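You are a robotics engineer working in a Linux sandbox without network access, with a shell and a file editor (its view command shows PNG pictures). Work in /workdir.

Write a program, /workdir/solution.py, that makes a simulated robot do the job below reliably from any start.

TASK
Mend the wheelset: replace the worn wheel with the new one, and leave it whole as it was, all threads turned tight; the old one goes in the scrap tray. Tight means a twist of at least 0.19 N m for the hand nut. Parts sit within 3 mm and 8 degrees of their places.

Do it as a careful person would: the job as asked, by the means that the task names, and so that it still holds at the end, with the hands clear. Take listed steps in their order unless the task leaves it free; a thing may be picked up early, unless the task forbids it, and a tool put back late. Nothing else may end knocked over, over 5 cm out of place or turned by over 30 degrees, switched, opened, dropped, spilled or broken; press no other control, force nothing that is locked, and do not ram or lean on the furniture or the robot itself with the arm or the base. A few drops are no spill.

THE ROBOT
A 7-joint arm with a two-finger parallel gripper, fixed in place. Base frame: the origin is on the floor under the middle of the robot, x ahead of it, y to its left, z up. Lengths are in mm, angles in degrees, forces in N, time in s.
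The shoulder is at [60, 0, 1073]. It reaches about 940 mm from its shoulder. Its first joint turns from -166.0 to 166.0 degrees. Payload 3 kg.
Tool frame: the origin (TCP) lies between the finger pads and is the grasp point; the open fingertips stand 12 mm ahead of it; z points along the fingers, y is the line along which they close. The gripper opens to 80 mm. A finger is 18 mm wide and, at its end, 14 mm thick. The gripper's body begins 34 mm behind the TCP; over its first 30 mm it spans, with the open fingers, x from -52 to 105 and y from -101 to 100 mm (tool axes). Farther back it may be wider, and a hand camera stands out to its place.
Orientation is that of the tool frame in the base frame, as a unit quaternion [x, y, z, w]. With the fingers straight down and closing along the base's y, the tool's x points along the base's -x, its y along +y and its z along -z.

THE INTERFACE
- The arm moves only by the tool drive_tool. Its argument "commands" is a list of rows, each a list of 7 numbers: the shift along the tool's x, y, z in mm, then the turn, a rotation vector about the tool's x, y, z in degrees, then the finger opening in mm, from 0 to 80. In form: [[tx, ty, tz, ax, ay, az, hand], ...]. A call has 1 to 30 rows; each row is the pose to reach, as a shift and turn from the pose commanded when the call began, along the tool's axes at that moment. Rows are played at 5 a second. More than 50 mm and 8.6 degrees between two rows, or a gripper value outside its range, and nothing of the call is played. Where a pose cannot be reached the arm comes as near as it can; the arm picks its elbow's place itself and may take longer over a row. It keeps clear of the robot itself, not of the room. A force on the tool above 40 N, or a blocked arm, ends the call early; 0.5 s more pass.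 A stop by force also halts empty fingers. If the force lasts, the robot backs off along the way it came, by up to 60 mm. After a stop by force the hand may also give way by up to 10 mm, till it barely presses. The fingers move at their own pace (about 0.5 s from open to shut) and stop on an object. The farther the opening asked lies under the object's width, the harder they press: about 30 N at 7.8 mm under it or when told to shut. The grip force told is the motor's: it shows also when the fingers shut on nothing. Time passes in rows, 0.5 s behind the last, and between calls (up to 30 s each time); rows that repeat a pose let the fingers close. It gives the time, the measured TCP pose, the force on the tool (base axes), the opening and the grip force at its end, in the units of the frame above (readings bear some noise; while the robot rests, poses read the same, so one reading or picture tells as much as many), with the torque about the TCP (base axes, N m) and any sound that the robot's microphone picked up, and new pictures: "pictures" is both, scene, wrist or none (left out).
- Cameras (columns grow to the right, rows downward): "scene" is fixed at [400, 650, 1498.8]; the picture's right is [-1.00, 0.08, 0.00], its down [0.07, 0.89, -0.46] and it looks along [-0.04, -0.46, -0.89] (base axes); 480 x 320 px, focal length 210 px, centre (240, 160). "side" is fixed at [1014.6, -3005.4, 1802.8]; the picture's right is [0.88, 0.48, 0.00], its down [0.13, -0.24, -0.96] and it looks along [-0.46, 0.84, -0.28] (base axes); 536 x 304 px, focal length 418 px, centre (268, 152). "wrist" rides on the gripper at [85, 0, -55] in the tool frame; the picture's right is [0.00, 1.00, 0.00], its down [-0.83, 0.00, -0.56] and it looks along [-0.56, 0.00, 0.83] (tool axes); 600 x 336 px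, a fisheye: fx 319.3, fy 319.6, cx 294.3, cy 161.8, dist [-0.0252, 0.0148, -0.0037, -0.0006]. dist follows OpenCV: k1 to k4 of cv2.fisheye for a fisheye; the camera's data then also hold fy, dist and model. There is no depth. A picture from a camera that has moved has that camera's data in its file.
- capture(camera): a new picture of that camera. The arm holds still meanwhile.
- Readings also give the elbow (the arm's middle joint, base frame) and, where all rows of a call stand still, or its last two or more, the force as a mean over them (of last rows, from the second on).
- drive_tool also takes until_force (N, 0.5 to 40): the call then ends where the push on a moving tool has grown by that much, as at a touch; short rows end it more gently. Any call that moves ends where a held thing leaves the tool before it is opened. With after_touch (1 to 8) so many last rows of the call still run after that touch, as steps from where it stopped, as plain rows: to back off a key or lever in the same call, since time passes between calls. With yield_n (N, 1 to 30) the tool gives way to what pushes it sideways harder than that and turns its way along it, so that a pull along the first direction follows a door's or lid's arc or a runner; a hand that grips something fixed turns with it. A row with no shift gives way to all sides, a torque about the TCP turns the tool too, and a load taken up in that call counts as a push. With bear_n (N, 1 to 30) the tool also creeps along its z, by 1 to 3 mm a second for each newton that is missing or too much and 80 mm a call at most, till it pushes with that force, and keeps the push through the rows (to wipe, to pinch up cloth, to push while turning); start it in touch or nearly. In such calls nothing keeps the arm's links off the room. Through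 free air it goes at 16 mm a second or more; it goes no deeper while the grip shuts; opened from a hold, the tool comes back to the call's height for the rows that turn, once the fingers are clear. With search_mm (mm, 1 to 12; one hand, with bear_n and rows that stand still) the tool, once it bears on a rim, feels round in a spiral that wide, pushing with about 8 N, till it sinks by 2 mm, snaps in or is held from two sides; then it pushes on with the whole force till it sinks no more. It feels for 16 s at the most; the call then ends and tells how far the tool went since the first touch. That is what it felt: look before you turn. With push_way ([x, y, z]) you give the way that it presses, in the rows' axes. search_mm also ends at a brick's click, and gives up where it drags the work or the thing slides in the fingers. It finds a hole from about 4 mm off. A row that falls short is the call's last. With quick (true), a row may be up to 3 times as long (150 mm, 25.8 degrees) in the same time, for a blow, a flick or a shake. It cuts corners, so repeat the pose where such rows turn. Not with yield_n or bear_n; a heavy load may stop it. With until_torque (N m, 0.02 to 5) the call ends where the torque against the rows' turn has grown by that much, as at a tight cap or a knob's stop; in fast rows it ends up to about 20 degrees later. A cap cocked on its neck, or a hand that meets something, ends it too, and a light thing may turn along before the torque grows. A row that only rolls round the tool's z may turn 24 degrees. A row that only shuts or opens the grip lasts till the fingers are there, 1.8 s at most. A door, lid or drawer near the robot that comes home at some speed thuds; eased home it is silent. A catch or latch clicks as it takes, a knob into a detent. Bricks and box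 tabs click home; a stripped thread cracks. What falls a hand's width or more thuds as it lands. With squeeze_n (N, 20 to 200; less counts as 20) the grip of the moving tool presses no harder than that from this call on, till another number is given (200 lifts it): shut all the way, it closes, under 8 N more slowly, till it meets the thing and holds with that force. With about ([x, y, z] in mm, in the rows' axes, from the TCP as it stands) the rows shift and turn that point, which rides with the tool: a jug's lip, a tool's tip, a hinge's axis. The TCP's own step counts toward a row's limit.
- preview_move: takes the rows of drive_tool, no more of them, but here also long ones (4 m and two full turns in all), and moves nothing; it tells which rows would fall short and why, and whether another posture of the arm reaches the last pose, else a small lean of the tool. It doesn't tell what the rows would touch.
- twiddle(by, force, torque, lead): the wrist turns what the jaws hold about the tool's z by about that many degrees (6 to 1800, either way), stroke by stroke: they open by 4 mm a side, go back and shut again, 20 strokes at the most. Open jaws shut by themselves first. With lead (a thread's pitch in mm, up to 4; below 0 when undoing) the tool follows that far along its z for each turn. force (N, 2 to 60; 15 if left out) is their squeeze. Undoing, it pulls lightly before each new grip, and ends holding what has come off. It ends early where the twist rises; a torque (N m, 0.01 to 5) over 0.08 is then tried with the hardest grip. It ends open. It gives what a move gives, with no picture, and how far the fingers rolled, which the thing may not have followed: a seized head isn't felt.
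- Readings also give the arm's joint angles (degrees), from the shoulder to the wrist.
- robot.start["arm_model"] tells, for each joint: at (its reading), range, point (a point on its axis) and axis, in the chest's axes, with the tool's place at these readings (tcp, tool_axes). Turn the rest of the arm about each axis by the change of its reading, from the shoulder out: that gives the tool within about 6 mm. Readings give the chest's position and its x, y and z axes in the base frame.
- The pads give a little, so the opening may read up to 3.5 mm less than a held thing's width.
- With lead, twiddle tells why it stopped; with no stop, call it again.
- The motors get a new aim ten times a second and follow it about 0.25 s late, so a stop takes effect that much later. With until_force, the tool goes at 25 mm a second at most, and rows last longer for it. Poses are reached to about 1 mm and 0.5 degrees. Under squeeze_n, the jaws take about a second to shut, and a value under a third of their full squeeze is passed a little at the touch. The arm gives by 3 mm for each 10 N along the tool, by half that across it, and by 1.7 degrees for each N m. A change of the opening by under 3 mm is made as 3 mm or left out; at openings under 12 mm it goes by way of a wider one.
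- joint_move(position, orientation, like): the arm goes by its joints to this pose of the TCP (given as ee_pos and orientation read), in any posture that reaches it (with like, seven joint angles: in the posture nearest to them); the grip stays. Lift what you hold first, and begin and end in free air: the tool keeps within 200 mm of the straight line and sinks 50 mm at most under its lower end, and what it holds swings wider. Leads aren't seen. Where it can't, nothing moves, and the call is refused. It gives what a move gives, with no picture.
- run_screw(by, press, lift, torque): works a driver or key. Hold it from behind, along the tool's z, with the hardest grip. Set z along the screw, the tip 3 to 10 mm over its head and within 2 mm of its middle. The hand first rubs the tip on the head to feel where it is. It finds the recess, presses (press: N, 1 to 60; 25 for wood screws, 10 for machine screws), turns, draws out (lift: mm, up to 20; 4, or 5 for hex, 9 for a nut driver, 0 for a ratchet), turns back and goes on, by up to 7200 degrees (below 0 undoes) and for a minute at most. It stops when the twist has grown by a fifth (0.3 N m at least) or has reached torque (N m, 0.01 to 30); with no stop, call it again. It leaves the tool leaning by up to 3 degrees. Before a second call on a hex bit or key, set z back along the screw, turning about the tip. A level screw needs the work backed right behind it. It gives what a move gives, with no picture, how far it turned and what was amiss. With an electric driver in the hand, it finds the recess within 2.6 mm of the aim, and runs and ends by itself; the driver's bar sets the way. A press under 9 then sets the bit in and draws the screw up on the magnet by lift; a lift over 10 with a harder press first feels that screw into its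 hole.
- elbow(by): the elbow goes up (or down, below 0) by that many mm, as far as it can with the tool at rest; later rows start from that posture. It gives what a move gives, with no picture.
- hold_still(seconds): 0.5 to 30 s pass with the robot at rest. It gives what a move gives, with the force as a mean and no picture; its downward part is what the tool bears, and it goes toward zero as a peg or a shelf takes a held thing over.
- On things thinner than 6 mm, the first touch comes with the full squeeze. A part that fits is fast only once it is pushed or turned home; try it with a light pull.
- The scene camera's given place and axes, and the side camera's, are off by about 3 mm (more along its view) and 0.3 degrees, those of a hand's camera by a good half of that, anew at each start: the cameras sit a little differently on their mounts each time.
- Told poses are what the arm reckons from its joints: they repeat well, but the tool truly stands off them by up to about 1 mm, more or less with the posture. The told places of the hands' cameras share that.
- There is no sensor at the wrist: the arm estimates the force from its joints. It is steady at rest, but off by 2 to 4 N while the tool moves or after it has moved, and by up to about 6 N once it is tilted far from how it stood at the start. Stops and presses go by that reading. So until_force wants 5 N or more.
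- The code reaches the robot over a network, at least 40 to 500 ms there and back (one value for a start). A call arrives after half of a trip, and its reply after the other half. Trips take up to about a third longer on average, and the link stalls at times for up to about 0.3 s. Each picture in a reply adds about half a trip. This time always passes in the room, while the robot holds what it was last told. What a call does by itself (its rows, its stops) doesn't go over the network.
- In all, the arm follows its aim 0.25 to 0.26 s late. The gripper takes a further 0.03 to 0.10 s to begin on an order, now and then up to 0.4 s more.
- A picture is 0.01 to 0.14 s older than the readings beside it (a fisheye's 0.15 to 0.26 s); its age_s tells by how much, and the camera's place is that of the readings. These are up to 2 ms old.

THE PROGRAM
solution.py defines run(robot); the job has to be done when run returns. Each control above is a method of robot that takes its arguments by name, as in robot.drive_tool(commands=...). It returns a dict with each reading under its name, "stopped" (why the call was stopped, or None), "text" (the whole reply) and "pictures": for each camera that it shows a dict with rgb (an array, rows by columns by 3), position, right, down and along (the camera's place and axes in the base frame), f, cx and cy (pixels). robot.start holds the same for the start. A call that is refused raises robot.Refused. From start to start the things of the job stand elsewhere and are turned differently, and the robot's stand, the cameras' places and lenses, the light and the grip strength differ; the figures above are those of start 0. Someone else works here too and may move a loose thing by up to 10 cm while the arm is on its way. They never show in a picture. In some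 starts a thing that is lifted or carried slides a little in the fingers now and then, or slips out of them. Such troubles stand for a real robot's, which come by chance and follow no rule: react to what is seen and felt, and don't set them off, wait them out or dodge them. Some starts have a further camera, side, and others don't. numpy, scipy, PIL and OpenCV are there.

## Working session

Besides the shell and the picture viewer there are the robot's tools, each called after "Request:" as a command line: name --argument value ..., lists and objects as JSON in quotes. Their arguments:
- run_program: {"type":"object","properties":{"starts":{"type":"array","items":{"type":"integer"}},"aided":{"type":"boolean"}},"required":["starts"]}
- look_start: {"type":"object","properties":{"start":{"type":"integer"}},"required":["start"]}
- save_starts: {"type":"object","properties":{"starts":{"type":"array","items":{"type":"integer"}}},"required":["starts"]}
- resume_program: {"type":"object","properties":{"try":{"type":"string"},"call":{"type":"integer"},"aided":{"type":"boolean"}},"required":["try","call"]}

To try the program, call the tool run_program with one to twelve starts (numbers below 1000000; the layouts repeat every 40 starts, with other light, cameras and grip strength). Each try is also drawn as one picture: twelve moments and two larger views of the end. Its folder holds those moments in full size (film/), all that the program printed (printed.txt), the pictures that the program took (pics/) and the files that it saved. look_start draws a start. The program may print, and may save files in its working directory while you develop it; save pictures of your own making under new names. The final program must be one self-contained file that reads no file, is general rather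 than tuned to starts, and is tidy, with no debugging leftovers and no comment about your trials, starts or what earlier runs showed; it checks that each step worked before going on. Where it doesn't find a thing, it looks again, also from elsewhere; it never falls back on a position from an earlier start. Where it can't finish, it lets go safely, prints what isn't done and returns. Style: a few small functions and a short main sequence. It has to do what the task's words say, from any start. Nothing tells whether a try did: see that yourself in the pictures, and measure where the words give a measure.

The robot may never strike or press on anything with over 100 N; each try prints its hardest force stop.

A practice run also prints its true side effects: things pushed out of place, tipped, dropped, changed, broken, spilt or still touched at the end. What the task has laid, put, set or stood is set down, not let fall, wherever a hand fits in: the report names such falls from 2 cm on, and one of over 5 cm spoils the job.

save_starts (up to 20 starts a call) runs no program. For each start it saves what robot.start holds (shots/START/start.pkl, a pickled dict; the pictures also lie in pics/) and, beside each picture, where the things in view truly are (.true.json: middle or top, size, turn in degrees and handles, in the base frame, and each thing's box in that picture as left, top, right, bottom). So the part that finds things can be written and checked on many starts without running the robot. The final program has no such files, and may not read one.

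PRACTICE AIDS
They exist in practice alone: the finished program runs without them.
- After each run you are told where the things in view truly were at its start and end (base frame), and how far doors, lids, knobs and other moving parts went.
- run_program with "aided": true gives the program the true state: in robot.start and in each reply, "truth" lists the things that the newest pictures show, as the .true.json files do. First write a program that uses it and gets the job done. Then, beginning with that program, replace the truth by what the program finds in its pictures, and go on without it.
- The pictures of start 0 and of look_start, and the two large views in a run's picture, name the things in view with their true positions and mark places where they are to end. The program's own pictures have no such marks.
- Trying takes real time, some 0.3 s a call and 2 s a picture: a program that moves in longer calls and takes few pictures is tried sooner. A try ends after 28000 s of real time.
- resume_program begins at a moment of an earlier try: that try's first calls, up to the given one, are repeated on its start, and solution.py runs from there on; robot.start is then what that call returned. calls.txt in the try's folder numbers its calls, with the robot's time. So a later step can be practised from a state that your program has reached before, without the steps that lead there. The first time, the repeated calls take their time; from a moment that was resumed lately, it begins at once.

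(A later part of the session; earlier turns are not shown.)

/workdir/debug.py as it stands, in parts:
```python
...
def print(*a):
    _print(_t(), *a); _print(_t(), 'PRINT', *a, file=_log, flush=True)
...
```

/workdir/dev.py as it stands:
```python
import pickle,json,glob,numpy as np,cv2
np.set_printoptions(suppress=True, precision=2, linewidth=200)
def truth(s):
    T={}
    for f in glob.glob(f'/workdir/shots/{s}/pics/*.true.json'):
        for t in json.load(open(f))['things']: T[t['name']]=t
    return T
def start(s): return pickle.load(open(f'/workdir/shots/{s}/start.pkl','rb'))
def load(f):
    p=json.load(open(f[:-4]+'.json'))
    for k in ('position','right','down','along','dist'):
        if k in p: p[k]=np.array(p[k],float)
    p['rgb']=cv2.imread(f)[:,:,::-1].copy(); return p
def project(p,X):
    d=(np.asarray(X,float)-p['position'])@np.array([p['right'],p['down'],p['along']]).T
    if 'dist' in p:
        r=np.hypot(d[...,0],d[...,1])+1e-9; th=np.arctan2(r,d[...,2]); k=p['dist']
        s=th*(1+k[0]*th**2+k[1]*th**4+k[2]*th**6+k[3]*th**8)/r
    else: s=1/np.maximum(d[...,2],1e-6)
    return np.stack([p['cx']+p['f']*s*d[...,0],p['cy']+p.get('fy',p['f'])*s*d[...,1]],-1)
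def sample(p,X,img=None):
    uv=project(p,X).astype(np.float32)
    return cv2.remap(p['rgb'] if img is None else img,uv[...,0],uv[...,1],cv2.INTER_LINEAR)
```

```bash
cd /workdir && sed -n 606,609p runs/013_start38/log.txt | cut -c1-350; sed -n 280,385p runs/013_start15/log.txt | cut -c1-300; python3 rv.py 2 1.3 013_start38:28,80,81,86
```

```text
 538.4 #337 rows 1 {'squeeze_n': 200} p [495.1, 408.2, 756.4] sw -60.0 tilt 0.1 F [0.4, 0.8, -0.5] Tz 0.03 w 42.8 g 30.7 j [ 37  38   5 114  -6  27  64] 
 539.8 #338 rows 4 {} p [495.5, 408.6, 771.9] sw -60.0 tilt 0.1 F [-1.4, 0.7, -1.4] Tz 0.01 w 42.8 g 30.9 j [ 37  36   5 115  -6  28  64] 
 542.4 #339 rows 9 {} p [495.5, 408.0, 935.2] sw -59.9 tilt 0.1 F [-0.4, 0.9, -0.3] Tz 0.11 w 0.0 g 24.4 j [ 35  17   7 116  -3  46  62] ['heard: thud', 'stopped in row 9: the held thing left the tool; the commanded pose is now the measured one']
 542.4 PRINT trying again: the hand nut slipped out of the fingers
 268.4   VIEW 31
 268.4   MEASURE worn wheel  [0.6, 0.55, 0.63, 0.16, 0.15, 0.15, 0.11, 0.17, 0.09, 0.22, 0.18, 0.24] [221.33 588.35 830.73] tilt 0.6 x -0.0 TRUE [221.0, 589.0, 840.0] tilt 0 key -135.0 ERR [ 0.25 -0.77  4.73] 0.6
 270.6 #167 rows 2 {'pictures': 'wrist'} p [221.4, 589.0, 890.3] sw 0.4 tilt 0.1 F [-0.4, -0.8, 1.3] Tz -0.08 w 80.1 g 0.0 j [ 62  24  13 113  -7  42   4] 
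 270.6   VIEW 32
 270.6   MEASURE worn wheel  [0.58, 0.57, 0.62, 0.17, 0.13, 0.21, 0.12, 0.19, 0.17, 0.15, 0.19, 0.2] [221.08 588.32 830.7 ] tilt 0.5 x -0.0 TRUE [221.0, 589.0, 840.0] tilt 0 key -135.0 ERR [ 0.06 -0.79  4.7 ] 0.5
 272.9 #168 rows 1 {} p [221.4, 589.1, 882.3] sw -0.2 tilt 0.4 F [0.0, -0.8, 1.0] Tz -0.06 w 64.0 g 0.1 j [ 62  25  12 113  -8  42   5] 
 274.6 #169 rows 5 {'until_force': 7} p [220.7, 589.7, 859.3] sw -0.1 tilt 0.2 F [-0.4, -0.2, 2.7] Tz 0.0 w 64.0 g 0.0 j [ 64  28  10 113  -7  38   5] 
 275.7 #170 rows 2 {'pictures': 'wrist'} p [220.8, 589.7, 859.4] sw -0.1 tilt 0.2 F [-0.4, 0.0, 2.7] Tz 0.0 w 64.0 g 0.1 j [ 64  28  10 113  -7  38   5] 
 275.7   VIEW 33
 275.7   MEASURE worn wheel  [0.65, 0.59, 0.23, 0.18, 0.14, 0.0, 0.0, 0.0, 0.0, 0.0, 0.0, 0.0] [221.15 588.64 828.48] tilt 0.7 x -0.0 TRUE [221.0, 589.0, 840.0] tilt 0 key -135.0 ERR [ 0.09 -0.51  2.48] 0.7
 277.4 #171 rows 3 {'until_force': 6} p [221.5, 588.6, 855.1] sw -0.1 tilt 0.4 F [-0.9, 0.0, 2.7] Tz -0.05 w 64.0 g 0.0 j [ 64  28  10 114  -8  38   5] 
 279.0 #172 rows 1 {'squeeze_n': 200} p [221.7, 589.2, 855.3] sw -0.1 tilt 0.4 F [-1.3, -0.4, 2.1] Tz -0.04 w 45.1 g 38.6 j [ 64  28  10 113  -8  38   5] 
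 279.0 >> draw_off
 280.5 #173 rows 13 {'until_force': 15} p [221.5, 589.6, 877.8] sw -0.0 tilt 0.4 F [-0.3, 0.7, 0.5] Tz -0.19 w 11.5 g 39.2 j [ 64  26  10 113  -7  41   5] ['stopped in row 6: the held thing left the tool; the commanded pose is now the measured one']
 280.5 PRINT trying again: the worn wheel slipped out of the fingers
 280.5 >> let_go
 281.5 #174 rows 1 {'squeeze_n': 200} p [221.5, 589.7, 878.0] sw -0.0 tilt 0.4 F [-0.3, -0.5, 0.8] Tz -0.08 w 26.6 g 0.0 j [ 64  26  10 113  -7  41   5] 
 282.8 #175 rows 3 {} p [221.1, 588.7, 935.1] sw -0.1 tilt 0.3 F [-1.9, 0.7, -0.4] Tz 0.05 w 26.6 g 0.0 j [ 63  20  12 112  -6  47   4] 
 283.6 #176 rows 1 {} p [221.6, 590.6, 935.6] sw -0.1 tilt 0.4 F [-2.0, -0.1, -0.2] Tz -0.12 w 26.6 g 0.0 j [ 63  20  12 112  -6  47   4] 
 283.6 >> take worn wheel
 284.9 #177 rows 1 {'squeeze_n': 200} p [221.5, 590.5, 935.5] sw -0.1 tilt 0.4 F [-2.0, 0.1, -0.2] Tz -0.12 w 80.1 g 0.0 j [ 63  20  12 112  -6  47   4] 
 284.9 >> locate worn wheel
 286.3 #178 rows 4 {} p [203.5, 521.3, 1005.0] sw 0.1 tilt 0.3 F [-0.5, 0.1, 0.1] Tz -0.14 w 80.1 g 0.2 j [ 61   3  13 124  -1  52   1] 
 287.3 #179 rows 2 {'pictures': 'wrist'} p [203.8, 521.2, 1005.3] sw 0.1 tilt 0.4 F [-0.7, 0.1, 0.2] Tz -0.17 w 80.1 g 0.1 j [ 61   3  13 124  -1  52   1] 
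 287.3   VIEW 34
 287.3   MEASURE worn wheel  [0.9] [222.71 588.6  825.78] tilt 0.2 x 0.0 TRUE [221.0, 589.0, 840.0] tilt 0 key -135.0 ERR [ 1.69 -0.36 -0.22] 0.2
 289.0 #180 rows 4 {} p [222.2, 588.8, 936.2] sw -0.0 tilt 0.2 F [-1.7, -1.1, 2.4] Tz -0.05 w 80.1 g 0.1 j [ 62  20  13 112  -6  47   4] 
 290.1 #181 rows 2 {'pictures': 'wrist'} p [222.1, 588.6, 936.3] sw 0.0 tilt 0.3 F [-1.6, -1.2, 2.1] Tz -0.07 w 80.1 g 0.1 j [ 62  20  13 113  -6  47   3] 
 290.1   VIEW 35
 290.1   MEASURE worn wheel  [0.85] [221.94 589.07 826.07] tilt 0.1 x 0.0 TRUE [221.0, 589.0, 840.0] tilt 0 key -135.0 ERR [0.92 0.08 0.07] 0.1
 290.1 >> plan_grip worn wheel
 290.1   PLAN [221.42 589.25 854.9 ] swing 0 tilt 0.0
 291.1 #182 rows 1 {} p [221.7, 590.5, 935.5] sw -0.1 tilt 0.3 F [-1.5, -1.5, 2.0] Tz -0.07 w 80.1 g 0.1 j [ 62  20  13 112  -6  47   4] 
 292.3 #183 rows 2 {} p [221.4, 588.2, 915.4] sw 0.1 tilt 0.3 F [-1.7, 0.3, 4.0] Tz 0.0 w 80.1 g 0.1 j [ 62  22  13 113  -6  45   4] 
 294.2 #184 rows 6 {'until_force': 10} p [221.5, 589.7, 889.3] sw -0.1 tilt 0.3 F [-1.1, -0.4, 3.0] Tz 0.05 w 80.1 g 0.1 j [ 62  25  12 113  -7  42   5] 
 295.2 #185 rows 2 {'pictures': 'wrist'} p [221.6, 589.6, 889.5] sw -0.1 tilt 0.3 F [-0.9, -0.4, 3.2] Tz 0.05 w 80.1 g 0.0 j [ 62  25  12 113  -7  42   5] 
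 295.2   VIEW 36
 295.2   MEASURE worn wheel  [0.72, 0.58, 0.6, 0.11, 0.15, 0.15, 0.14, 0.19, 0.11, 0.21, 0.1, 0.0] [222.08 589.16 825.89] tilt 0.3 x 0.0 TRUE [221.0, 589.0, 840.0] tilt 0 key -135.0 ERR [ 1.02  0.2  -0.11] 0.3
 297.3 #186 rows 2 {'pictures': 'wrist'} p [221.5, 589.6, 889.4] sw -0.1 tilt 0.3 F [-1.1, -0.6, 3.2] Tz 0.05 w 80.1 g 0.0 j [ 62  25  12 113  -7  42   5] 
 297.3   VIEW 37
 297.3   MEASURE worn wheel  [0.52, 0.52, 0.58, 0.12, 0.13, 0.2, 0.0, 0.17, 0.09, 0.15, 0.11, 0.0] [221.33 588.21 830.74] tilt 0.5 x -0.0 TRUE [221.0, 589.0, 840.0] tilt 0 key -135.0 ERR [ 0.27 -0.91  4.74] 0.5
 297.3 >> locate worn wheel
 299.6 #187 rows 3 {} p [221.5, 588.9, 935.6] sw -0.1 tilt 0.4 F [-1.5, 0.4, -0.6] Tz -0.03 w 80.1 g 0.1 j [ 61  20  13 112  -6  47   4] 
 301.1 #188 rows 4 {} p [203.3, 521.1, 1004.7] sw 0.0 tilt 0.4 F [-1.4, 0.9, 1.7] Tz -0.06 w 80.1 g 0.0 j [ 59   3  15 125  -1  51   0] 
 302.1 #189 rows 2 {'pictures': 'wrist'} p [203.1, 521.4, 1004.7] sw 0.1 tilt 0.3 F [-1.7, 0.7, 1.3] Tz -0.06 w 80.1 g 0.0 j [ 59   3  15 125  -1  51   0] 
 302.1   VIEW 38
 302.1   MEASURE worn wheel  [0.91] [222.32 588.51 825.98] tilt 0.1 x 0.0 TRUE [221.0, 589.0, 840.0] tilt 0 key -135.0 ERR [ 1.31 -0.47 -0.02] 0.1
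 303.8 #190 rows 4 {} p [222.6, 588.7, 936.1] sw 0.2 tilt 0.2 F [-1.5, -1.2, 1.4] Tz -0.2 w 80.1 g 0.1 j [ 63  20  11 112  -5  47   3] 
 304.8 #191 rows 2 {'pictures': 'wrist'} p [222.5, 588.3, 936.1] sw 0.2 tilt 0.1 F [-1.3, -1.3, 1.3] Tz -0.17 w 80.1 g 0.1 j [ 63  20  11 113  -5  47   3] 
 304.8   VIEW 39
 304.8   MEASURE worn wheel  [0.89] [222.17 588.84 825.85] tilt 0.2 x -0.0 TRUE [221.0, 589.0, 840.0] tilt 0 key -135.0 ERR [ 1.12 -0.18 -0.15] 0.2
 304.8 >> plan_grip worn wheel
 304.8   PLAN [221.42 589.25 854.9 ] swing 0 tilt 0.0
 305.8 #192 rows 1 {} p [221.5, 589.7, 936.1] sw 0.0 tilt 0.1 F [-1.2, -1.6, 1.4] Tz -0.1 w 80.1 g 0.0 j [ 63  20  11 112  -5  47   3] 
 307.0 #193 rows 2 {} p [221.6, 588.8, 915.1] sw 0.1 tilt 0.2 F [-1.7, -0.9, 4.1] Tz 0.03 w 80.1 g 0.1 j [ 63  22  11 113  -6  44   4] 
 308.8 #194 rows 6 {'until_force': 10} p [221.1, 588.8, 889.3] sw 0.0 tilt 0.3 F [-1.6, 0.3, 1.8] Tz -0.11 w 80.1 g 0.1 j [ 63  24  11 113  -7  42   4] 
 309.9 #195 rows 2 {'pictures': 'wrist'} p [221.1, 588.8, 889.6] sw 0.0 tilt 0.3 F [-1.5, 0.2, 1.9] Tz -0.11 w 80.1 g 0.0 j [ 63  24  11 113  -7  42   4] 
 309.9   VIEW 40
 309.9   MEASURE worn wheel  [0.78, 0.77, 0.61, 0.12, 0.15, 0.14, 0.09, 0.19, 0.14, 0.16, 0.0, 0.21] [221.83 588.94 825.88] tilt 0.3 x -0.0 TRUE [221.0, 589.0, 840.0] tilt 0 key -135.0 ERR [ 0.75 -0.08 -0.12] 0.3
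 311.9 #196 rows 2 {'pictures': 'wrist'} p [221.1, 588.8, 889.6] sw 0.0 tilt 0.3 F [-1.6, 0.1, 1.8] Tz -0.11 w 80.1 g 0.0 j [ 63  24  11 113  -7  42   4] 
 311.9   VIEW 41
 311.9   MEASURE worn wheel  [0.8] [221.85 588.99 825.89] tilt 0.4 x -0.0 TRUE [221.0, 589.0, 840.0] tilt 0 key -135.0 ERR [ 0.75 -0.03 -0.11] 0.4
 313.4 #197 rows 1 {} p [221.4, 589.4, 882.4] sw 0.0 tilt 0.4 F [-0.8, 0.5, 1.3] Tz -0.17 w 64.0 g 0.1 j [ 63  25  11 113  -6  41   4] 
 315.0 #198 rows 5 {'until_force': 7} p [220.9, 589.6, 859.7] sw -0.0 tilt 0.1 F [-0.5, -1.0, 0.3] Tz -0.08 w 64.0 g 0.1 j [ 64  28  10 113  -8  38   5] 
 316.1 #199 rows 2 {'pictures': 'wrist'} p [220.9, 589.5, 859.6] sw -0.0 tilt 0.1 F [-0.8, -1.0, 0.2] Tz -0.09 w 64.0 g 0.2 j [ 64  28  10 113  -8  38   5] 
 316.1   VIEW 42
 316.1   MEASURE worn wheel  [0.67, 0.55, 0.19, 0.12, 0.1, 0.0, 0.0, 0.0, 0.0, 0.0, 0.0, 0.0] [221.04 588.81 828.37] tilt 0.6 x -0.0 TRUE [221.0, 589.0, 840.0] tilt 0 key -135.0 ERR [ 0.03 -0.34  2.37] 0.6
 317.9 #200 rows 3 {'until_force': 6} p [222.0, 589.3, 854.4] sw 0.1 tilt 0.1 F [-1.5, -1.0, 1.1] Tz 0.05 w 64.0 g 0.0 j [ 64  28  10 113  -8  38   5] 
 319.4 #201 rows 1 {'squeeze_n': 200} p [221.8, 589.3, 854.7] sw -0.3 tilt 0.4 F [-1.1, -1.5, 0.8] Tz 0.05 w 45.1 g 38.7 j [ 64  28  10 113  -8  39   6] 
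 319.4 >> draw_off
 322.7 #202 rows 13 {'until_force': 15} p [221.4, 588.9, 916.8] sw -0.4 tilt 0.4 F [-0.5, -1.9, -2.6] Tz -0.13 w 45.1 g 38.9 j [ 63  22  12 113  -6  45   4] 
 323.5 #203 rows 1 {} p [221.7, 588.8, 935.8] sw -0.5 tilt 0.4 F [-2.0, -1.0, -3.5] Tz -0.29 w 45.1 g 39.1 j [ 62  20  12 112  -6  48   4] 
 324.4 #204 rows 1 {} p [221.7, 588.9, 935.5] sw 0.1 tilt 0.4 F [-2.1, -0.6, -2.8] Tz -0.12 w 45.1 g 39.4 j [ 62  20  12 112  -6  48   4] 
 324.4 >> check_hold
 325.4 #205 rows 2 {'pictures': 'wrist'} p [221.6, 588.9, 935.5] sw 0.1 tilt 0.4 F [-2.1, -0.7, -2.8] Tz -0.13 w 45.1 g 39.3 j [ 62  20  12 112  -6  48   4] 
 325.4   VIEW 43
 325.4   MEASURE worn wheel held [0.79, 0.82] [221.61 588.37 907.2 ] tilt 0.3 x 74.7 TRUE [221.0, 588.0, 920.0] tilt 0 key -135.0 ERR [0.56 0.32 1.2 ] 0.3
 325.4   HOLD [ 0.31 -0.09 28.3 ] axis [0.64 0.01] yaw -180.0
 325.4 >> scrap
 327.5 #206 rows 6 {} p [363.3, 509.1, 1005.7] sw -0.3 tilt 0.1 F [-0.9, 0.2, -2.7] Tz -0.03 w 44.8 g 38.3 j [ 52  11   7 113  -1  54   1] 
 328.6 #207 rows 2 {'pictures': 'wrist'} p [363.3, 509.1, 1005.2] sw -0.1 tilt 0.1 F [-1.2, -0.2, -2.6] Tz 0.0 w 45.1 g 38.8 j [ 52  11   7 113  -1  54   1] 
 328.6   VIEW 44
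 328.6 >> spot_tray
 328.6   -> spot_tray [366.42 509.25 740.6 ]
 328.6 >> plan_put
 328.6   PLAN [365.92 509.64 772.89] swing 76 tilt 0.6
 333.6 #208 rows 10 {} p [365.2, 509.3, 955.5] sw 55.0 tilt 0.5 F [-0.1, 0.8, 0.5] Tz 0.01 w 0.0 g 29.4 j [ 46  15  13 115  -5  48 -51] ['heard: thud', 'stopped in row 8: the held thing left the tool; the commanded pose is now the measured one']
 333.6 PRINT trying again: the worn wheel slipped out of the fingers
 333.6 >> let_go
 334.6 #209 rows 1 {'squeeze_n': 200} p [365.2, 509.2, 955.3] sw 55.0 tilt 0.5 F [-0.1, 0.8, 0.4] Tz -0.01 w 15.0 g 0.0 j [ 46  15  13 115  -5  48 -51] 
 335.5 #210 rows 1 {} p [365.3, 509.7, 935.6] sw 54.9 tilt 0.6 F [0.4, 0.2, 2.2] Tz -0.19 w 15.0 g 0.0 j [ 46  17  13 116  -6  46 -50] 
 335.5 >> take worn wheel
 336.7 #211 rows 1 {'squeeze_n': 200} p [365.3, 509.5, 935.4] sw 55.0 tilt 0.5 F [0.6, 0.3, 1.8] Tz -0.18 w 79.4 g 0.1 j [ 46  17  13 116  -6  46 -50] 
 336.7 >> locate worn wheel
 338.6 #212 rows 6 {} p [202.5, 521.3, 1006.3] sw -0.2 tilt 0.5 F [0.1, -1.1, 0.8] Tz 0.05 w 79.4 g 0.1 j [ 57   3  18 125  -1  51   1] 
 339.6 #213 rows 2 {'pictures': 'wrist'} p [202.9, 521.5, 1006.1] sw 0.1 tilt 0.4 F [0.4, -0.9, 0.8] Tz 0.04 w 79.4 g 0.2 j [ 56   3  18 125  -1  51   1] 
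 339.6   VIEW 45
 339.6   MEASURE worn wheel  [0.1, 0.11, 0.09, 0.12, 0.19, 0.1, 0.12, 0.14, 0.12, 0.0, 0.0, 0.08] None TRUE [366.0, 510.0, 758.0] tilt 0 key -109.0
 339.6   MEASURE worn wheel  [0.94] [369.69 510.33 742.13] tilt 0.2 x -0.0 TRUE [366.0, 510.0, 758.0] tilt 0 key -109.0 ERR [ 3.66  0.31 -1.87] 0.2
 342.9 #214 rows 7 {} p [368.7, 509.2, 934.8] sw 0.0 tilt 0.3 F [-0.3, -0.5, 1.7] Tz 0.01 w 79.4 g 0.0 j [ 48  17  10 116  -3  46   2] 
 343.9 #215 rows 2 {'pictures': 'wrist'} p [368.9, 509.1, 934.4] sw 0.1 tilt 0.3 F [0.2, -0.8, 1.8] Tz 0.0 w 79.4 g 0.1 j [ 48  17  10 116  -4  46   2] 
 343.9   VIEW 46
 343.9   MEASURE worn wheel  [0.96] [366.93 509.56 743.21] tilt 0.1 x -0.0 TRUE [366.0, 510.0, 758.0] tilt 0 key -109.0 ERR [ 0.91 -0.44 -0.79] 0.1
 343.9 >> plan_grip worn wheel
 343.9   PLAN [366.9  509.56 771.71] swing 75 tilt 0.0
 347.2 #216 rows 10 {} p [367.3, 509.4, 936.0] sw 75.2 tilt 0.2 F [-1.4, 0.5, 0.6] Tz -0.17 w 79.4 g 0.0 j [ 40  18  18 116  -8  46 -69] 
```

View /workdir/v/a.png

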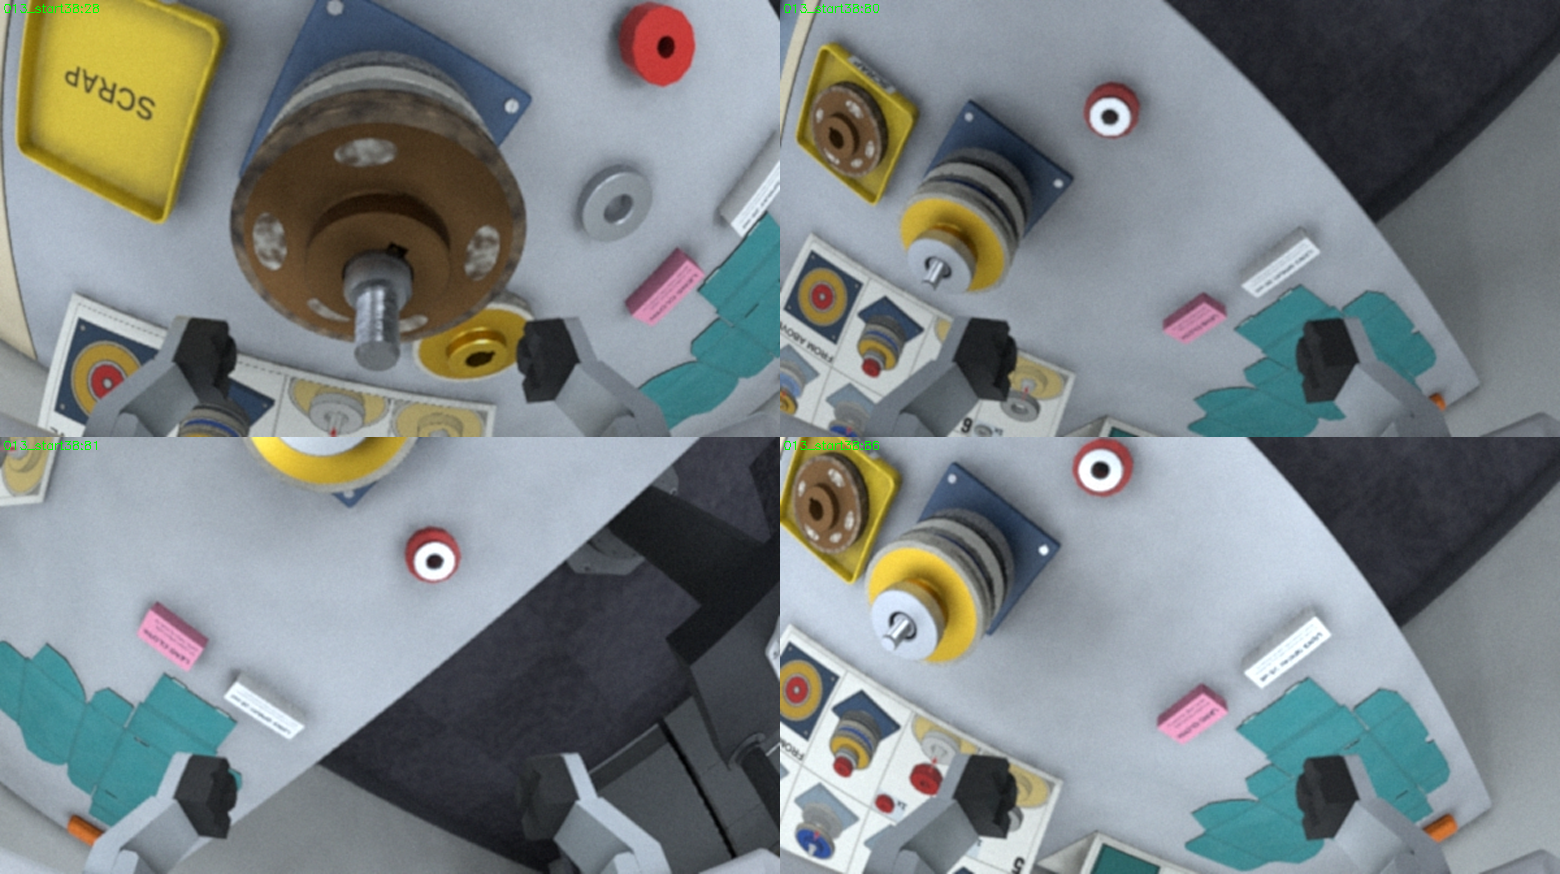

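```bash
cd /workdir && sed -n 385,440p runs/013_start15/log.txt | cut -c1-260; grep -h "left the tool" -B0 runs/*/log.txt | cut -c1-260
```

```text
 347.2 #216 rows 10 {} p [367.3, 509.4, 936.0] sw 75.2 tilt 0.2 F [-1.4, 0.5, 0.6] Tz -0.17 w 79.4 g 0.0 j [ 40  18  18 116  -8  46 -69] 
 349.0 #217 rows 6 {} p [366.7, 510.5, 831.6] sw 74.8 tilt 0.2 F [-1.2, 0.0, 1.4] Tz -0.14 w 79.4 g 0.0 j [ 42  29  16 116 -14  35 -65] 
 350.7 #218 rows 5 {'until_force': 10} p [366.7, 509.5, 806.8] sw 74.9 tilt 0.4 F [-1.5, -0.2, 0.4] Tz -0.01 w 79.4 g 0.0 j [ 43  32  15 116 -15  32 -64] 
 351.7 #219 rows 2 {'pictures': 'wrist'} p [366.5, 509.3, 806.8] sw 74.9 tilt 0.3 F [-1.6, -0.2, 0.6] Tz -0.01 w 79.4 g 0.0 j [ 43  32  15 116 -15  32 -64] 
 351.7   VIEW 47
 351.7   MEASURE worn wheel  [0.94] [365.97 510.47 744.01] tilt 0.1 x -0.0 TRUE [366.0, 510.0, 758.0] tilt 0 key -109.0 ERR [-0.05  0.45  0.01] 0.1
 352.9 #220 rows 2 {'pictures': 'wrist'} p [366.5, 509.3, 806.8] sw 74.9 tilt 0.3 F [-1.4, -0.2, 0.5] Tz -0.02 w 79.4 g 0.1 j [ 43  32  15 116 -15  32 -64] 
 352.9   VIEW 48
 352.9   MEASURE worn wheel  [0.92] [365.96 510.49 744.04] tilt 0.1 x -0.0 TRUE [366.0, 510.0, 758.0] tilt 0 key -109.0 ERR [-0.05  0.48  0.04] 0.1
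 354.4 #221 rows 1 {} p [366.5, 510.2, 800.5] sw 74.8 tilt 0.1 F [-1.8, -0.4, 2.0] Tz -0.04 w 63.7 g 0.1 j [ 43  33  14 116 -15  32 -64] 
 356.1 #222 rows 5 {'until_force': 7} p [365.6, 510.8, 776.5] sw 74.7 tilt 0.1 F [-0.9, 0.1, 2.8] Tz -0.13 w 63.7 g 0.0 j [ 44  36  13 115 -16  30 -63] 
 357.1 #223 rows 2 {'pictures': 'wrist'} p [365.5, 510.8, 776.0] sw 74.7 tilt 0.1 F [-0.9, -0.2, 2.7] Tz -0.08 w 63.7 g 0.1 j [ 44  36  13 115 -16  29 -63] 
 357.1   VIEW 49
 357.1   MEASURE worn wheel  [0.85] [365.62 510.34 744.25] tilt 0.2 x -0.0 TRUE [366.0, 510.0, 758.0] tilt 0 key -109.0 ERR [-0.41  0.31  0.25] 0.2
 358.4 #224 rows 2 {'until_force': 6} p [365.9, 509.9, 772.4] sw 75.3 tilt 0.3 F [-0.4, -0.1, 1.1] Tz 0.0 w 63.7 g 0.0 j [ 44  37  13 115 -17  29 -63] 
 359.9 #225 rows 1 {'squeeze_n': 200} p [366.0, 510.1, 772.4] sw 75.3 tilt 0.1 F [-0.3, 0.3, 1.2] Tz -0.13 w 44.4 g 39.6 j [ 44  37  13 115 -17  29 -63] 
 361.4 #226 rows 4 {} p [366.0, 510.3, 787.3] sw 75.3 tilt 0.1 F [-1.7, -0.4, -4.0] Tz -0.19 w 44.4 g 39.4 j [ 43  35  14 115 -16  30 -64] 
 363.6 #227 rows 8 {} p [366.0, 510.2, 935.7] sw 75.3 tilt 0.1 F [-1.8, 0.2, -2.5] Tz -0.12 w 44.4 g 38.4 j [ 38  18  21 116  -9  46 -69] 
 364.5 #228 rows 1 {} p [366.1, 510.3, 935.9] sw 75.3 tilt 0.1 F [-1.6, 0.2, -2.4] Tz -0.12 w 44.4 g 39.1 j [ 38  18  21 116  -9  46 -69] 
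 364.5 >> check_hold
 365.5 #229 rows 2 {'pictures': 'wrist'} p [366.0, 510.3, 935.9] sw 75.3 tilt 0.1 F [-1.7, 0.3, -2.3] Tz -0.12 w 44.4 g 39.2 j [ 38  18  21 116  -9  46 -69] 
 365.5   VIEW 50
 365.5   MEASURE worn wheel held [0.76, 0.81] [365.82 510.16 907.8 ] tilt 0.3 x 134.4 TRUE [366.0, 510.0, 921.0] tilt 0 key -109.0 ERR [-0.24  0.18  0.8 ] 0.3
 365.5   HOLD [-0.    0.28 28.1 ] axis [-0.28  0.02] yaw -180.0
 365.5 >> scrap
 368.6 #230 rows 10 {} p [366.1, 509.7, 1005.8] sw -0.3 tilt 0.4 F [-3.1, -1.2, -4.3] Tz -0.02 w 44.4 g 38.6 j [ 45  11  14 113  -4  54   3] 
 369.7 #231 rows 2 {'pictures': 'wrist'} p [366.1, 509.7, 1005.5] sw -0.2 tilt 0.4 F [-2.9, -1.4, -4.3] Tz 0.01 w 44.4 g 38.6 j [ 45  12  14 113  -4  54   3] 
 369.7   VIEW 51
 369.7 >> spot_tray
 369.7   -> spot_tray [366.42 511.75 740.6 ]
 369.7 >> plan_put
 369.7   PLAN [366.33 511.45 772.69] swing -49 tilt 0.3
 374.1 #232 rows 6 {} p [365.8, 510.8, 935.4] sw -49.0 tilt 0.3 F [-0.8, -0.7, -3.1] Tz -0.03 w 44.4 g 38.8 j [ 53  17   5 116  -2  46  50] 
 376.0 #233 rows 6 {} p [366.5, 512.2, 832.7] sw -49.2 tilt 0.3 F [-1.5, -0.7, -1.1] Tz -0.19 w 44.4 g 39.0 j [ 53  28   5 117  -4  34  52] 
 377.9 #234 rows 6 {'until_force': 10} p [366.3, 511.0, 807.6] sw -49.2 tilt 0.2 F [-0.2, -1.3, -1.0] Tz 0.06 w 44.4 g 38.9 j [ 54  31   4 116  -5  31  52] 
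 377.9 >> check_hold
 378.9 #235 rows 2 {'pictures': 'wrist'} p [366.4, 511.1, 807.9] sw -49.2 tilt 0.3 F [-0.1, -1.2, -1.1] Tz 0.05 w 44.4 g 39.6 j [ 54  31   4 116  -4  31  52] 
 378.9   VIEW 52
 378.9   MEASURE worn wheel held [0.89] [366.47 511.58 780.17] tilt 0.5 x 9.9 TRUE [366.0, 512.0, 793.0] tilt 0 key 126.0 ERR [ 0.35 -0.46  1.17] 0.5
 378.9   HOLD [-0.04  0.42 27.73] axis [ 0.28 -0.  ] yaw -180.0
 378.9 >> spot_tray
 378.9   -> spot_tray [366.42 509.25 740.6 ]
 378.9 >> set_down
 380.5 #236 rows 1 {} p [366.4, 511.1, 807.8] sw -49.2 tilt 0.2 F [-0.2, -1.4, -1.0] Tz 0.06 w 44.4 g 38.9 j [ 54  31   4 116  -4  31  52] 
 382.4 #237 rows 6 {'until_force': 7} p [366.5, 511.5, 781.4] sw -49.2 tilt 0.3 F [-1.8, -1.2, -0.6] Tz -0.13 w 44.4 g 39.0 j [ 54  35   4 115  -5  28  52] 
 384.6 #238 rows 9 {'until_force': 7} p [366.9, 511.8, 772.6] sw -49.2 tilt 0.1 F [-2.2, -1.3, 0.9] Tz 0.04 w 44.4 g 38.6 j [ 54  36   4 115  -5  28  53] ['stopped in row 8: the force on the tool changed by as much as was asked; the commanded pose now lies on 
 385.6 #239 rows 1 {'squeeze_n': 200} p [367.0, 511.9, 772.8] sw -49.2 tilt 0.1 F [-2.0, -1.5, 2.9] Tz 0.05 w 63.7 g 0.0 j [ 54  36   4 115  -5  28  53] 
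 386.9 #240 rows 3 {} p [365.7, 511.3, 802.1] sw -49.3 tilt 0.1 F [-1.7, -0.1, 0.7] Tz -0.04 w 63.7 g 0.0 j [ 54  32   4 116  -5  31  52] 
 386.9   -> set_down True
 386.9 >> is_scrapped
 389.0 #241 rows 7 {} p [365.5, 510.9, 935.5] sw -49.3 tilt 0.1 F [-0.6, -1.5, 1.4] Tz -0.05 w 63.7 g 0.0 j [ 52  17   6 116  -2  46  51] 
 391.0 #242 rows 7 {} p [330.3, 451.5, 1005.9] sw -0.0 tilt 0.3 F [-0.7, 0.5, -0.1] Tz -0.2 w 63.7 g 0.0 j [ 47   0  11 128   0  51   0] 
 392.1 #243 rows 2 {'pictures': 'wrist'} p [330.5, 451.9, 1006.0] sw -0.0 tilt 0.3 F [-1.0, 0.3, -0.2] Tz -0.18 w 63.7 g 0.0 j [ 47   0  11 127   0  51   0] 
 392.1   VIEW 53
 392.1 >> spot_tray
 392.1   -> spot_tray [363.92 506.75 740.6 ]
 426.4 #274 rows 8 {} p [464.5, 525.5, 853.1] sw -69.8 tilt 0.1 F [0.1, 0.9, -0.1] Tz 0.06 w 0.0 g 23.7 j [ 57  35  -5 100   4  43  67] ['stopped in row 4: the held thing left the tool; the commanded pose is now the measured one']
--
 202.8 #122 rows 2 {} p [221.0, 589.3, 907.9] sw -0.1 tilt 0.2 F [-0.8, -1.8, -0.1] Tz -0.16 w 0.0 g 29.9 j [ 61  23  14 113  -8  44   5] ['stopped in row 1: the held thing left the tool; the commanded pose is now the measured one']
--
 280.5 #173 rows 13 {'until_force': 15} p [221.5, 589.6, 877.8] sw -0.0 tilt 0.4 F [-0.3, 0.7, 0.5] Tz -0.19 w 11.5 g 39.2 j [ 64  26  10 113  -7  41   5] ['stopped in row 6: the held thing left the tool; the commanded pose is now the measured one']
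--
 333.6 #208 rows 10 {} p [365.2, 509.3, 955.5] sw 55.0 tilt 0.5 F [-0.1, 0.8, 0.5] Tz 0.01 w 0.0 g 29.4 j [ 46  15  13 115  -5  48 -51] ['heard: thud', 'stopped in row 8: the held thing left the tool; the commanded pose is now the measured one']
--
 542.4 #339 rows 9 {} p [495.5, 408.0, 935.2] sw -59.9 tilt 0.1 F [-0.4, 0.9, -0.3] Tz 0.11 w 0.0 g 24.4 j [ 35  17   7 116  -3  46  62] ['heard: thud', 'stopped in row 9: the held thing left the tool; the commanded pose is now the measured one']
```

```bash
cd /workdir && cat > holds.py <<'EOF'
import sys,glob,re
for f in sorted(sum([glob.glob(f'runs/{p}*/log.txt') for p in sys.argv[1:]],[])):
    out=[];cur=None
    for l in open(f):
        m=re.search(r'>> take (\w+ \w+)',l)
        if m: out.append('| '+m.group(1).split()[0][:4])
        m=re.search(r'HOLD \[\s*(\S+)\s+(\S+)\s+(\S+?)\s*\] axis \[\s*(\S+)',l)
        if m:
            x,z,a=float(m.group(1)),float(m.group(3)),float(m.group(4))
            out.append(f"{z:.0f}"+(f"(x{x:.0f},a{a:.0f})" if abs(x)>1.5 or abs(a)>2 else ''))
        if 'left the tool' in l: out.append('SLIP'+('!' if 'thud' in l else ''))
    print(f.split('/')[1],' '.join(out))
EOF
python3 holds.py 0; cat runs/013_start15/calls.txt | sed -n 205,211p | cut -c1-200; ls runs
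```

```text
011_start0 | hand 19 | clam 12 | worn 29 | worn 28(x0,a2) | worn 33(x-1,a4) | worn SLIP | worn 28 | worn 29 | new 28 28 | clam 12 13(x2,a1) | hand 17 18
012_start16 | hand 18 18 | clam 13 13 | worn 28 28(x-1,a2) | new 29(x-11,a27) | new 28 28 | clam 12 13(x-2,a2) | hand 17 17
012_start19 | hand 16 16 | clam 12 12 | worn 28 28(x-1,a2) | new 28 28 | clam 12 12 | hand 17 17
012_start2 | hand 19 19 | clam 12 12 | worn 29 29 | new 28 29 | clam 12 12 | hand 18 18
012_start5 | hand 16 16 | clam 12 13 | worn 28 28 | new 28 29 | clam 12 12 | hand 17 18
013_start15 | hand 16 16 | clam SLIP | clam 13 13 | worn SLIP | worn 28 SLIP! | worn 28 28 | new 28 28 | clam 13 13 | hand 18 18
013_start18 | hand 18 18 | clam 13 13 | worn 28 29 | new 29(x-4,a9) 29(x-4,a9) | clam 13 13 | hand 17 17
013_start20 | hand 20 20 | clam 13 13 | worn 29 29 | new | new | new | new | new | new | new
013_start22 | hand 18 18 | clam 13 13 | worn 29 29 | new 29 29 | clam 17 17 | hand 16 16
013_start23 | hand 16 15 | clam 13 13 | worn 29 28(x-1,a3) | new 28 29 | clam 13 13 | hand 17 17
013_start33 | hand 18 18 | clam 12 13 | worn 29 29 29 29 29 | new | new | new | new | new | new | new
013_start35 | hand 17 17 | clam 13 13 | worn 29 29 | new | new | new | new | new | new | new
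013_start36 | hand 18 18 | clam 13 13 | worn 29 29 | new 28 28 | new 28 29 | new 28 28 | clam 13 13 | hand 17 17
013_start37 | hand 19 19 | clam 13 13 | worn 29 29(x-2,a2) | new | new | new | new | new | new | new
013_start38 | hand 19 19 | clam 13 13 | worn | worn | worn 28 35 | new 29(x4,a-9) 29(x4,a-9) | clam 13 14 | hand SLIP! | hand | hand | hand | hand | hand | hand
013_start6 | hand 19 19 | clam 13 13 | worn 28 28 | new 29(x3,a-9) 29(x3,a-9) | new 28 28 | new 29 29 | clam 13 13 | hand 18(x-2,a0) 17
013_start9 | hand 16 17 | clam 13 13 | worn 28 29 | new 29 29 | clam 14 13 | hand 17 18
205 325.4 s drive_tool
206 327.5 s drive_tool
207 328.6 s drive_tool
208 333.6 s drive_tool
209 334.6 s drive_tool
210 335.5 s drive_tool
211 336.7 s drive_tool
003_start0
004_start0
005_start0
006_start0
007_start0
008_start0
009_start0
010_start0
011_start0
012_start16
012_start19
012_start2
012_start5
013_start15
013_start18
013_start20
013_start22
013_start23
013_start33
013_start35
013_start36
013_start37
013_start38
013_start6
013_start9
```

```bash
cd /workdir && cp main.py main_v2.py && cat > solution.py <<'EOF'
def run(robot):
    r = robot.drive_tool(commands=[[0,0,0,0,0,0,80]]*3, pictures="both")
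    print(r["text"])
    for t in r["truth"]: print(t)
EOF
```

```text
(no output)
```

Request:
resume_program --try "013_start38" --call 339 --aided true

```text
start 38: the program ran to its end; ended at 542 s after 1 calls; force stops 0; side effects: none; picture: runs/014_start38/film.png
truly, at the start (base frame, mm): roughing wheel middle [623.0, 310.0, 784.0], turned -90.0 degrees; polishing wheel middle [623.0, 310.0, 812.0], turned -90.0 degrees; new wheel middle [735.0, 456.0, 754.0], turned -110.0 degrees; clamp flange middle [623.0, 310.0, 859.0], turned -90.0 degrees; hand nut middle [623.0, 310.0, 878.0], turned -90.0 degrees; worn wheel middle [623.0, 310.0, 840.0], turned -90.0 degrees; scrap tray top [668.0, 153.0, 744.0], turned 90.0 degrees; battery middle [617.0, -60.0, 768.0], turned -90.0 degrees; battery middle [617.0, -25.0, 768.0], turned -90.0 degrees; target lamp middle [617.0, -95.0, 756.0], turned -90.0 degrees
truly, at the end (base frame, mm): roughing wheel middle [623.0, 310.0, 784.0], turned -90.0 degrees; hand nut middle [495.0, 409.0, 752.0], turned -81.0 degrees; worn wheel middle [674.0, 152.0, 758.0], turned -32.0 degrees; spray carton middle [498.0, 580.0, 751.0], turned 0.0 degrees; cloth carton middle [618.0, 578.0, 749.0], turned 0.0 degrees; teal mailer right inner wall middle [555.0, 666.0, 741.0], turned to 0.0 degrees (shut 90.0, open 0.0); scrap tray middle [668.0, 153.0, 750.0], turned -90.0 degrees; teal mailer right back ear middle [642.0, 745.0, 741.0], turned to 0.0 degrees (shut 90.0, open 0.0); teal mailer right lid wing middle [730.0, 755.0, 741.0], turned to 0.0 degrees (shut 90.0, open 0.0); leaflet middle [942.0, 355.0, 873.0], turned -82.0 degrees
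truly, parts that move: teal mailer right inner wall turns from 90 (shut) to 0 (open) degrees: 0 at the start, 0 to 0 on the way, 0 at the end; teal mailer right wall top turns from 90 (shut) to 0 (open) degrees: 0 at the start, 0 to 0 on the way, 0 at the end; teal mailer right outer wall turns from 90 (shut) to 0 (open) degrees: -0 at the start, -0 to -0 on the way, -0 at the end; teal mailer right front ear turns from 90 (shut) to 0 (open) degrees: -0 at the start, -0 to -0 on the way, -0 at the end; teal mailer right back ear turns from 90 (shut) to 0 (open) degrees: 0 at the start, 0 to 0 on the way, 0 at the end; teal mailer right lid wing turns from 90 (shut) to 0 (open) degrees: 0 at the start, 0 to 0 on the way, 0 at the end
clock: 541.3
ee_pos: [495.4, 408.3, 771.8]
orientation: [0.146, 0.989, 0.0, -0.001]
ft_force: [-1.2, 0.9, -0.6]
mean force: [-1.25, 1.01, -0.79]
wrist_torque: [-0.09, 0.01, 0.01]
gripper_width: 79.9
grip_force: 0.0
joint angles: [37.4, 36.7, 5.4, 115.1, -6.6, 28.5, 64.3]
elbow: [258.0, 160.9, 1277.0]
joints allow a turn about the tool's z of: [90.0, -310.0]
chest position: [-0.1, 0.0, 1073.0]
chest axes: [[1.0, 0.0, 0.0], [0.0, 1.0, 0.0], [0.0, 0.0, 1.0]]
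{'name': 'roughing wheel', 'centre': [623.0, 310.0, 784.0], 'size': [99.0, 100.0, 28.0], 'yaw': -90.0, 'tilt': 0, 'foot_top_z': [770.0, 798.0]}
{'name': 'hand nut', 'centre': [495.0, 409.0, 752.0], 'size': [44.0, 42.0, 24.0], 'yaw': -81.0, 'tilt': 0, 'foot_top_z': [740.0, 764.0]}
{'name': 'worn wheel', 'centre': [674.0, 152.0, 758.0], 'size': [99.0, 100.0, 28.0], 'yaw': -32.0, 'tilt': 0, 'foot_top_z': [744.0, 772.0]}
{'name': 'spray carton', 'centre': [498.0, 580.0, 751.0], 'size': [85.0, 28.0, 22.0], 'yaw': 0.0, 'tilt': 0, 'foot_top_z': [740.0, 762.0]}
{'name': 'cloth carton', 'centre': [618.0, 578.0, 749.0], 'size': [66.0, 38.0, 18.0], 'yaw': 0.0, 'tilt': 0, 'foot_top_z': [740.0, 758.0]}
{'name': 'teal mailer right inner wall', 'centre': [555.0, 666.0, 741.0], 'handles': [[555.0, 643.0, 741.0]], 'moves': 'turns', 'axis': [-1.0, 0.0, 0.0], 'pivot': [555.0, 697.0, 741.0], 'now': 0.0, 'shut_open': [90.0, 0.0]}
{'name': 'scrap tray', 'centre': [668.0, 153.0, 750.0], 'size': [130.0, 130.0, 20.0], 'yaw': -90.0, 'tilt': 0, 'foot_top_z': [740.0, 760.0]}
{'name': 'teal mailer right back ear', 'centre': [642.0, 745.0, 741.0], 'handles': [[638.0, 726.0, 741.0]], 'moves': 'turns', 'axis': [-1.0, 0.0, 0.0], 'pivot': [644.0, 770.0, 741.0], 'now': 0.0, 'shut_open': [90.0, 0.0]}
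{'name': 'teal mailer right lid wing', 'centre': [730.0, 755.0, 741.0], 'handles': [[741.0, 732.0, 741.0]], 'moves': 'turns', 'axis': [-1.0, 0.0, 0.0], 'pivot': [728.0, 778.0, 741.0], 'now': 0.0, 'shut_open': [90.0, 0.0]}
{'name': 'leaflet', 'centre': [942.0, 355.0, 873.0], 'size': [420.0, 193.0, 265.0], 'yaw': -82.0, 'tilt': 0, 'foot_top_z': [740.0, 1005.0]}
```

```bash
cd /workdir; sed -n 336,342p runs/013_start38/calls.txt; head -3 runs/013_start38/calls.txt
```

```text
336 536.1 s drive_tool
337 537.3 s drive_tool
338 538.4 s drive_tool
339 539.8 s drive_tool
340 542.4 s drive_tool
341 543.5 s drive_tool
342 544.3 s drive_tool
1 4.0 s drive_tool
2 5.1 s drive_tool
3 7.9 s drive_tool
```

Request:
resume_program --try "013_start38" --call 340 --aided false

```text
start 38: the program crashed; ended at 543 s after 1 calls; force stops 0; side effects: none; picture: runs/015_start38/film.png
truly, at the start (base frame, mm): roughing wheel middle [623.0, 310.0, 784.0], turned -90.0 degrees; polishing wheel middle [623.0, 310.0, 812.0], turned -90.0 degrees; new wheel middle [735.0, 456.0, 754.0], turned -110.0 degrees; clamp flange middle [623.0, 310.0, 859.0], turned -90.0 degrees; hand nut middle [623.0, 310.0, 878.0], turned -90.0 degrees; worn wheel middle [623.0, 310.0, 840.0], turned -90.0 degrees; scrap tray top [668.0, 153.0, 744.0], turned 90.0 degrees; battery middle [617.0, -60.0, 768.0], turned -90.0 degrees; battery middle [617.0, -25.0, 768.0], turned -90.0 degrees; target lamp middle [617.0, -95.0, 756.0], turned -90.0 degrees
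truly, at the end (base frame, mm): roughing wheel middle [623.0, 310.0, 784.0], turned -90.0 degrees; polishing wheel middle [623.0, 310.0, 812.0], turned -90.0 degrees; new wheel middle [623.0, 310.0, 840.0], turned -90.0 degrees; hand nut middle [503.0, 413.0, 752.0], turned -100.0 degrees; worn wheel middle [674.0, 152.0, 758.0], turned -32.0 degrees; scrap tray top [668.0, 153.0, 744.0], turned 90.0 degrees; spray carton middle [498.0, 580.0, 751.0], turned 0.0 degrees; cloth carton middle [618.0, 578.0, 749.0], turned 0.0 degrees; teal mailer right inner wall middle [555.0, 666.0, 741.0], turned to 0.0 degrees (shut 90.0, open 0.0); teal mailer right wall top middle [555.0, 700.0, 741.0], turned to 0.0 degrees (shut 90.0, open 0.0); scrap tray middle [668.0, 153.0, 750.0], turned -90.0 degrees; teal mailer right outer wall middle [555.0, 735.0, 741.0], turned to -0.0 degrees (shut 90.0, open 0.0); teal mailer right back ear middle [642.0, 745.0, 741.0], turned to 0.0 degrees (shut 90.0, open 0.0); teal mailer right lid wing middle [730.0, 755.0, 741.0], turned to 0.0 degrees (shut 90.0, open 0.0); leaflet middle [942.0, 355.0, 873.0], turned -82.0 degrees
truly, parts that move: teal mailer right inner wall turns from 90 (shut) to 0 (open) degrees: 0 at the start, 0 to 0 on the way, 0 at the end; teal mailer right back ear turns from 90 (shut) to 0 (open) degrees: 0 at the start, 0 to 0 on the way, 0 at the end; teal mailer right lid wing turns from 90 (shut) to 0 (open) degrees: 0 at the start, 0 to 0 on the way, 0 at the end; teal mailer right wall top turns from 90 (shut) to 0 (open) degrees: 0 at the start, 0 to 0 on the way, 0 at the end; teal mailer right outer wall turns from 90 (shut) to 0 (open) degrees: -0 at the start, -0 to -0 on the way, -0 at the end
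clock: 542.8
ee_pos: [495.0, 407.8, 842.0]
orientation: [0.146, 0.989, 0.001, 0.0]
ft_force: [0.6, 1.5, -0.3]
mean force: [0.76, 1.36, -0.36]
wrist_torque: [-0.21, 0.11, 0.0]
gripper_width: 79.9
grip_force: 0.0
joint angles: [36.6, 27.7, 6.5, 117.2, -5.1, 35.2, 63.4]
elbow: [231.0, 137.9, 1314.8]
joints allow a turn about the tool's z of: [90.0, -310.0]
chest position: [-0.1, 0.0, 1073.0]
chest axes: [[1.0, 0.0, 0.0], [0.0, 1.0, 0.0], [0.0, 0.0, 1.0]]
Traceback (most recent call last):
  File "solution.py", line 4, in run
    for t in r["truth"]: print(t)
             ~^^^^^^^^^
KeyError: 'truth'
```

```bash
cd /workdir && grep -E "PRINT|-> spot_tray|-> find_room" runs/011_start0/log.txt | cut -c1-160; cat runs/013_start15/printed.txt; ls runs/013_start15/film runs/015_start38
```

```text
 216.7   -> spot_tray [718.15 367.28 740.6 ]
 247.5   -> spot_tray [725.65 374.78 740.6 ]
 255.7   -> spot_tray [718.15 367.28 740.6 ]
 263.7   -> spot_tray [725.65 374.78 740.6 ]
 263.7 PRINT trying again: the scrap tray does not stay where it was seen
 333.4   -> spot_tray [730.65 379.78 740.6 ]
 336.2 PRINT trying again: the worn wheel did not come to stand at its place
 382.9   -> spot_tray [730.65 379.78 740.6 ]
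 387.1 PRINT trying again: the worn wheel did not come to stand at its place
 426.4 PRINT trying again: the worn wheel slipped out of the fingers
 462.4   -> spot_tray [718.15 372.28 740.6 ]
 474.5   -> spot_tray [720.65 369.78 740.6 ]
 478.5 PRINT trying again: the worn wheel did not come to stand at its place
 478.5 PRINT while letting go: there is no free place for the worn wheel
 478.5 PRINT while letting go: there is no free place for the worn wheel
 478.5 PRINT while letting go: there is no free place for the worn wheel
 509.8   -> spot_tray [728.15 377.28 740.6 ]
 517.6   -> spot_tray [728.15 377.28 740.6 ]
 528.4   -> spot_tray [720.65 369.78 740.6 ]
 773.3 PRINT the wheel set is mended
 202.8 trying again: the clamp flange slipped out of the fingers
 280.5 trying again: the worn wheel slipped out of the fingers
 333.6 trying again: the worn wheel slipped out of the fingers
 666.5 the wheel set is mended
runs/013_start15/film:
00_0s.png
01_26s.png
02_63s.png
03_85s.png
04_122s.png
05_153s.png
06_213s.png
07_266s.png
08_374s.png
09_465s.png
10_606s.png
11_669s.png

runs/015_start38:
calls.txt
film
film.png
pics
printed.txt
solution.py
```

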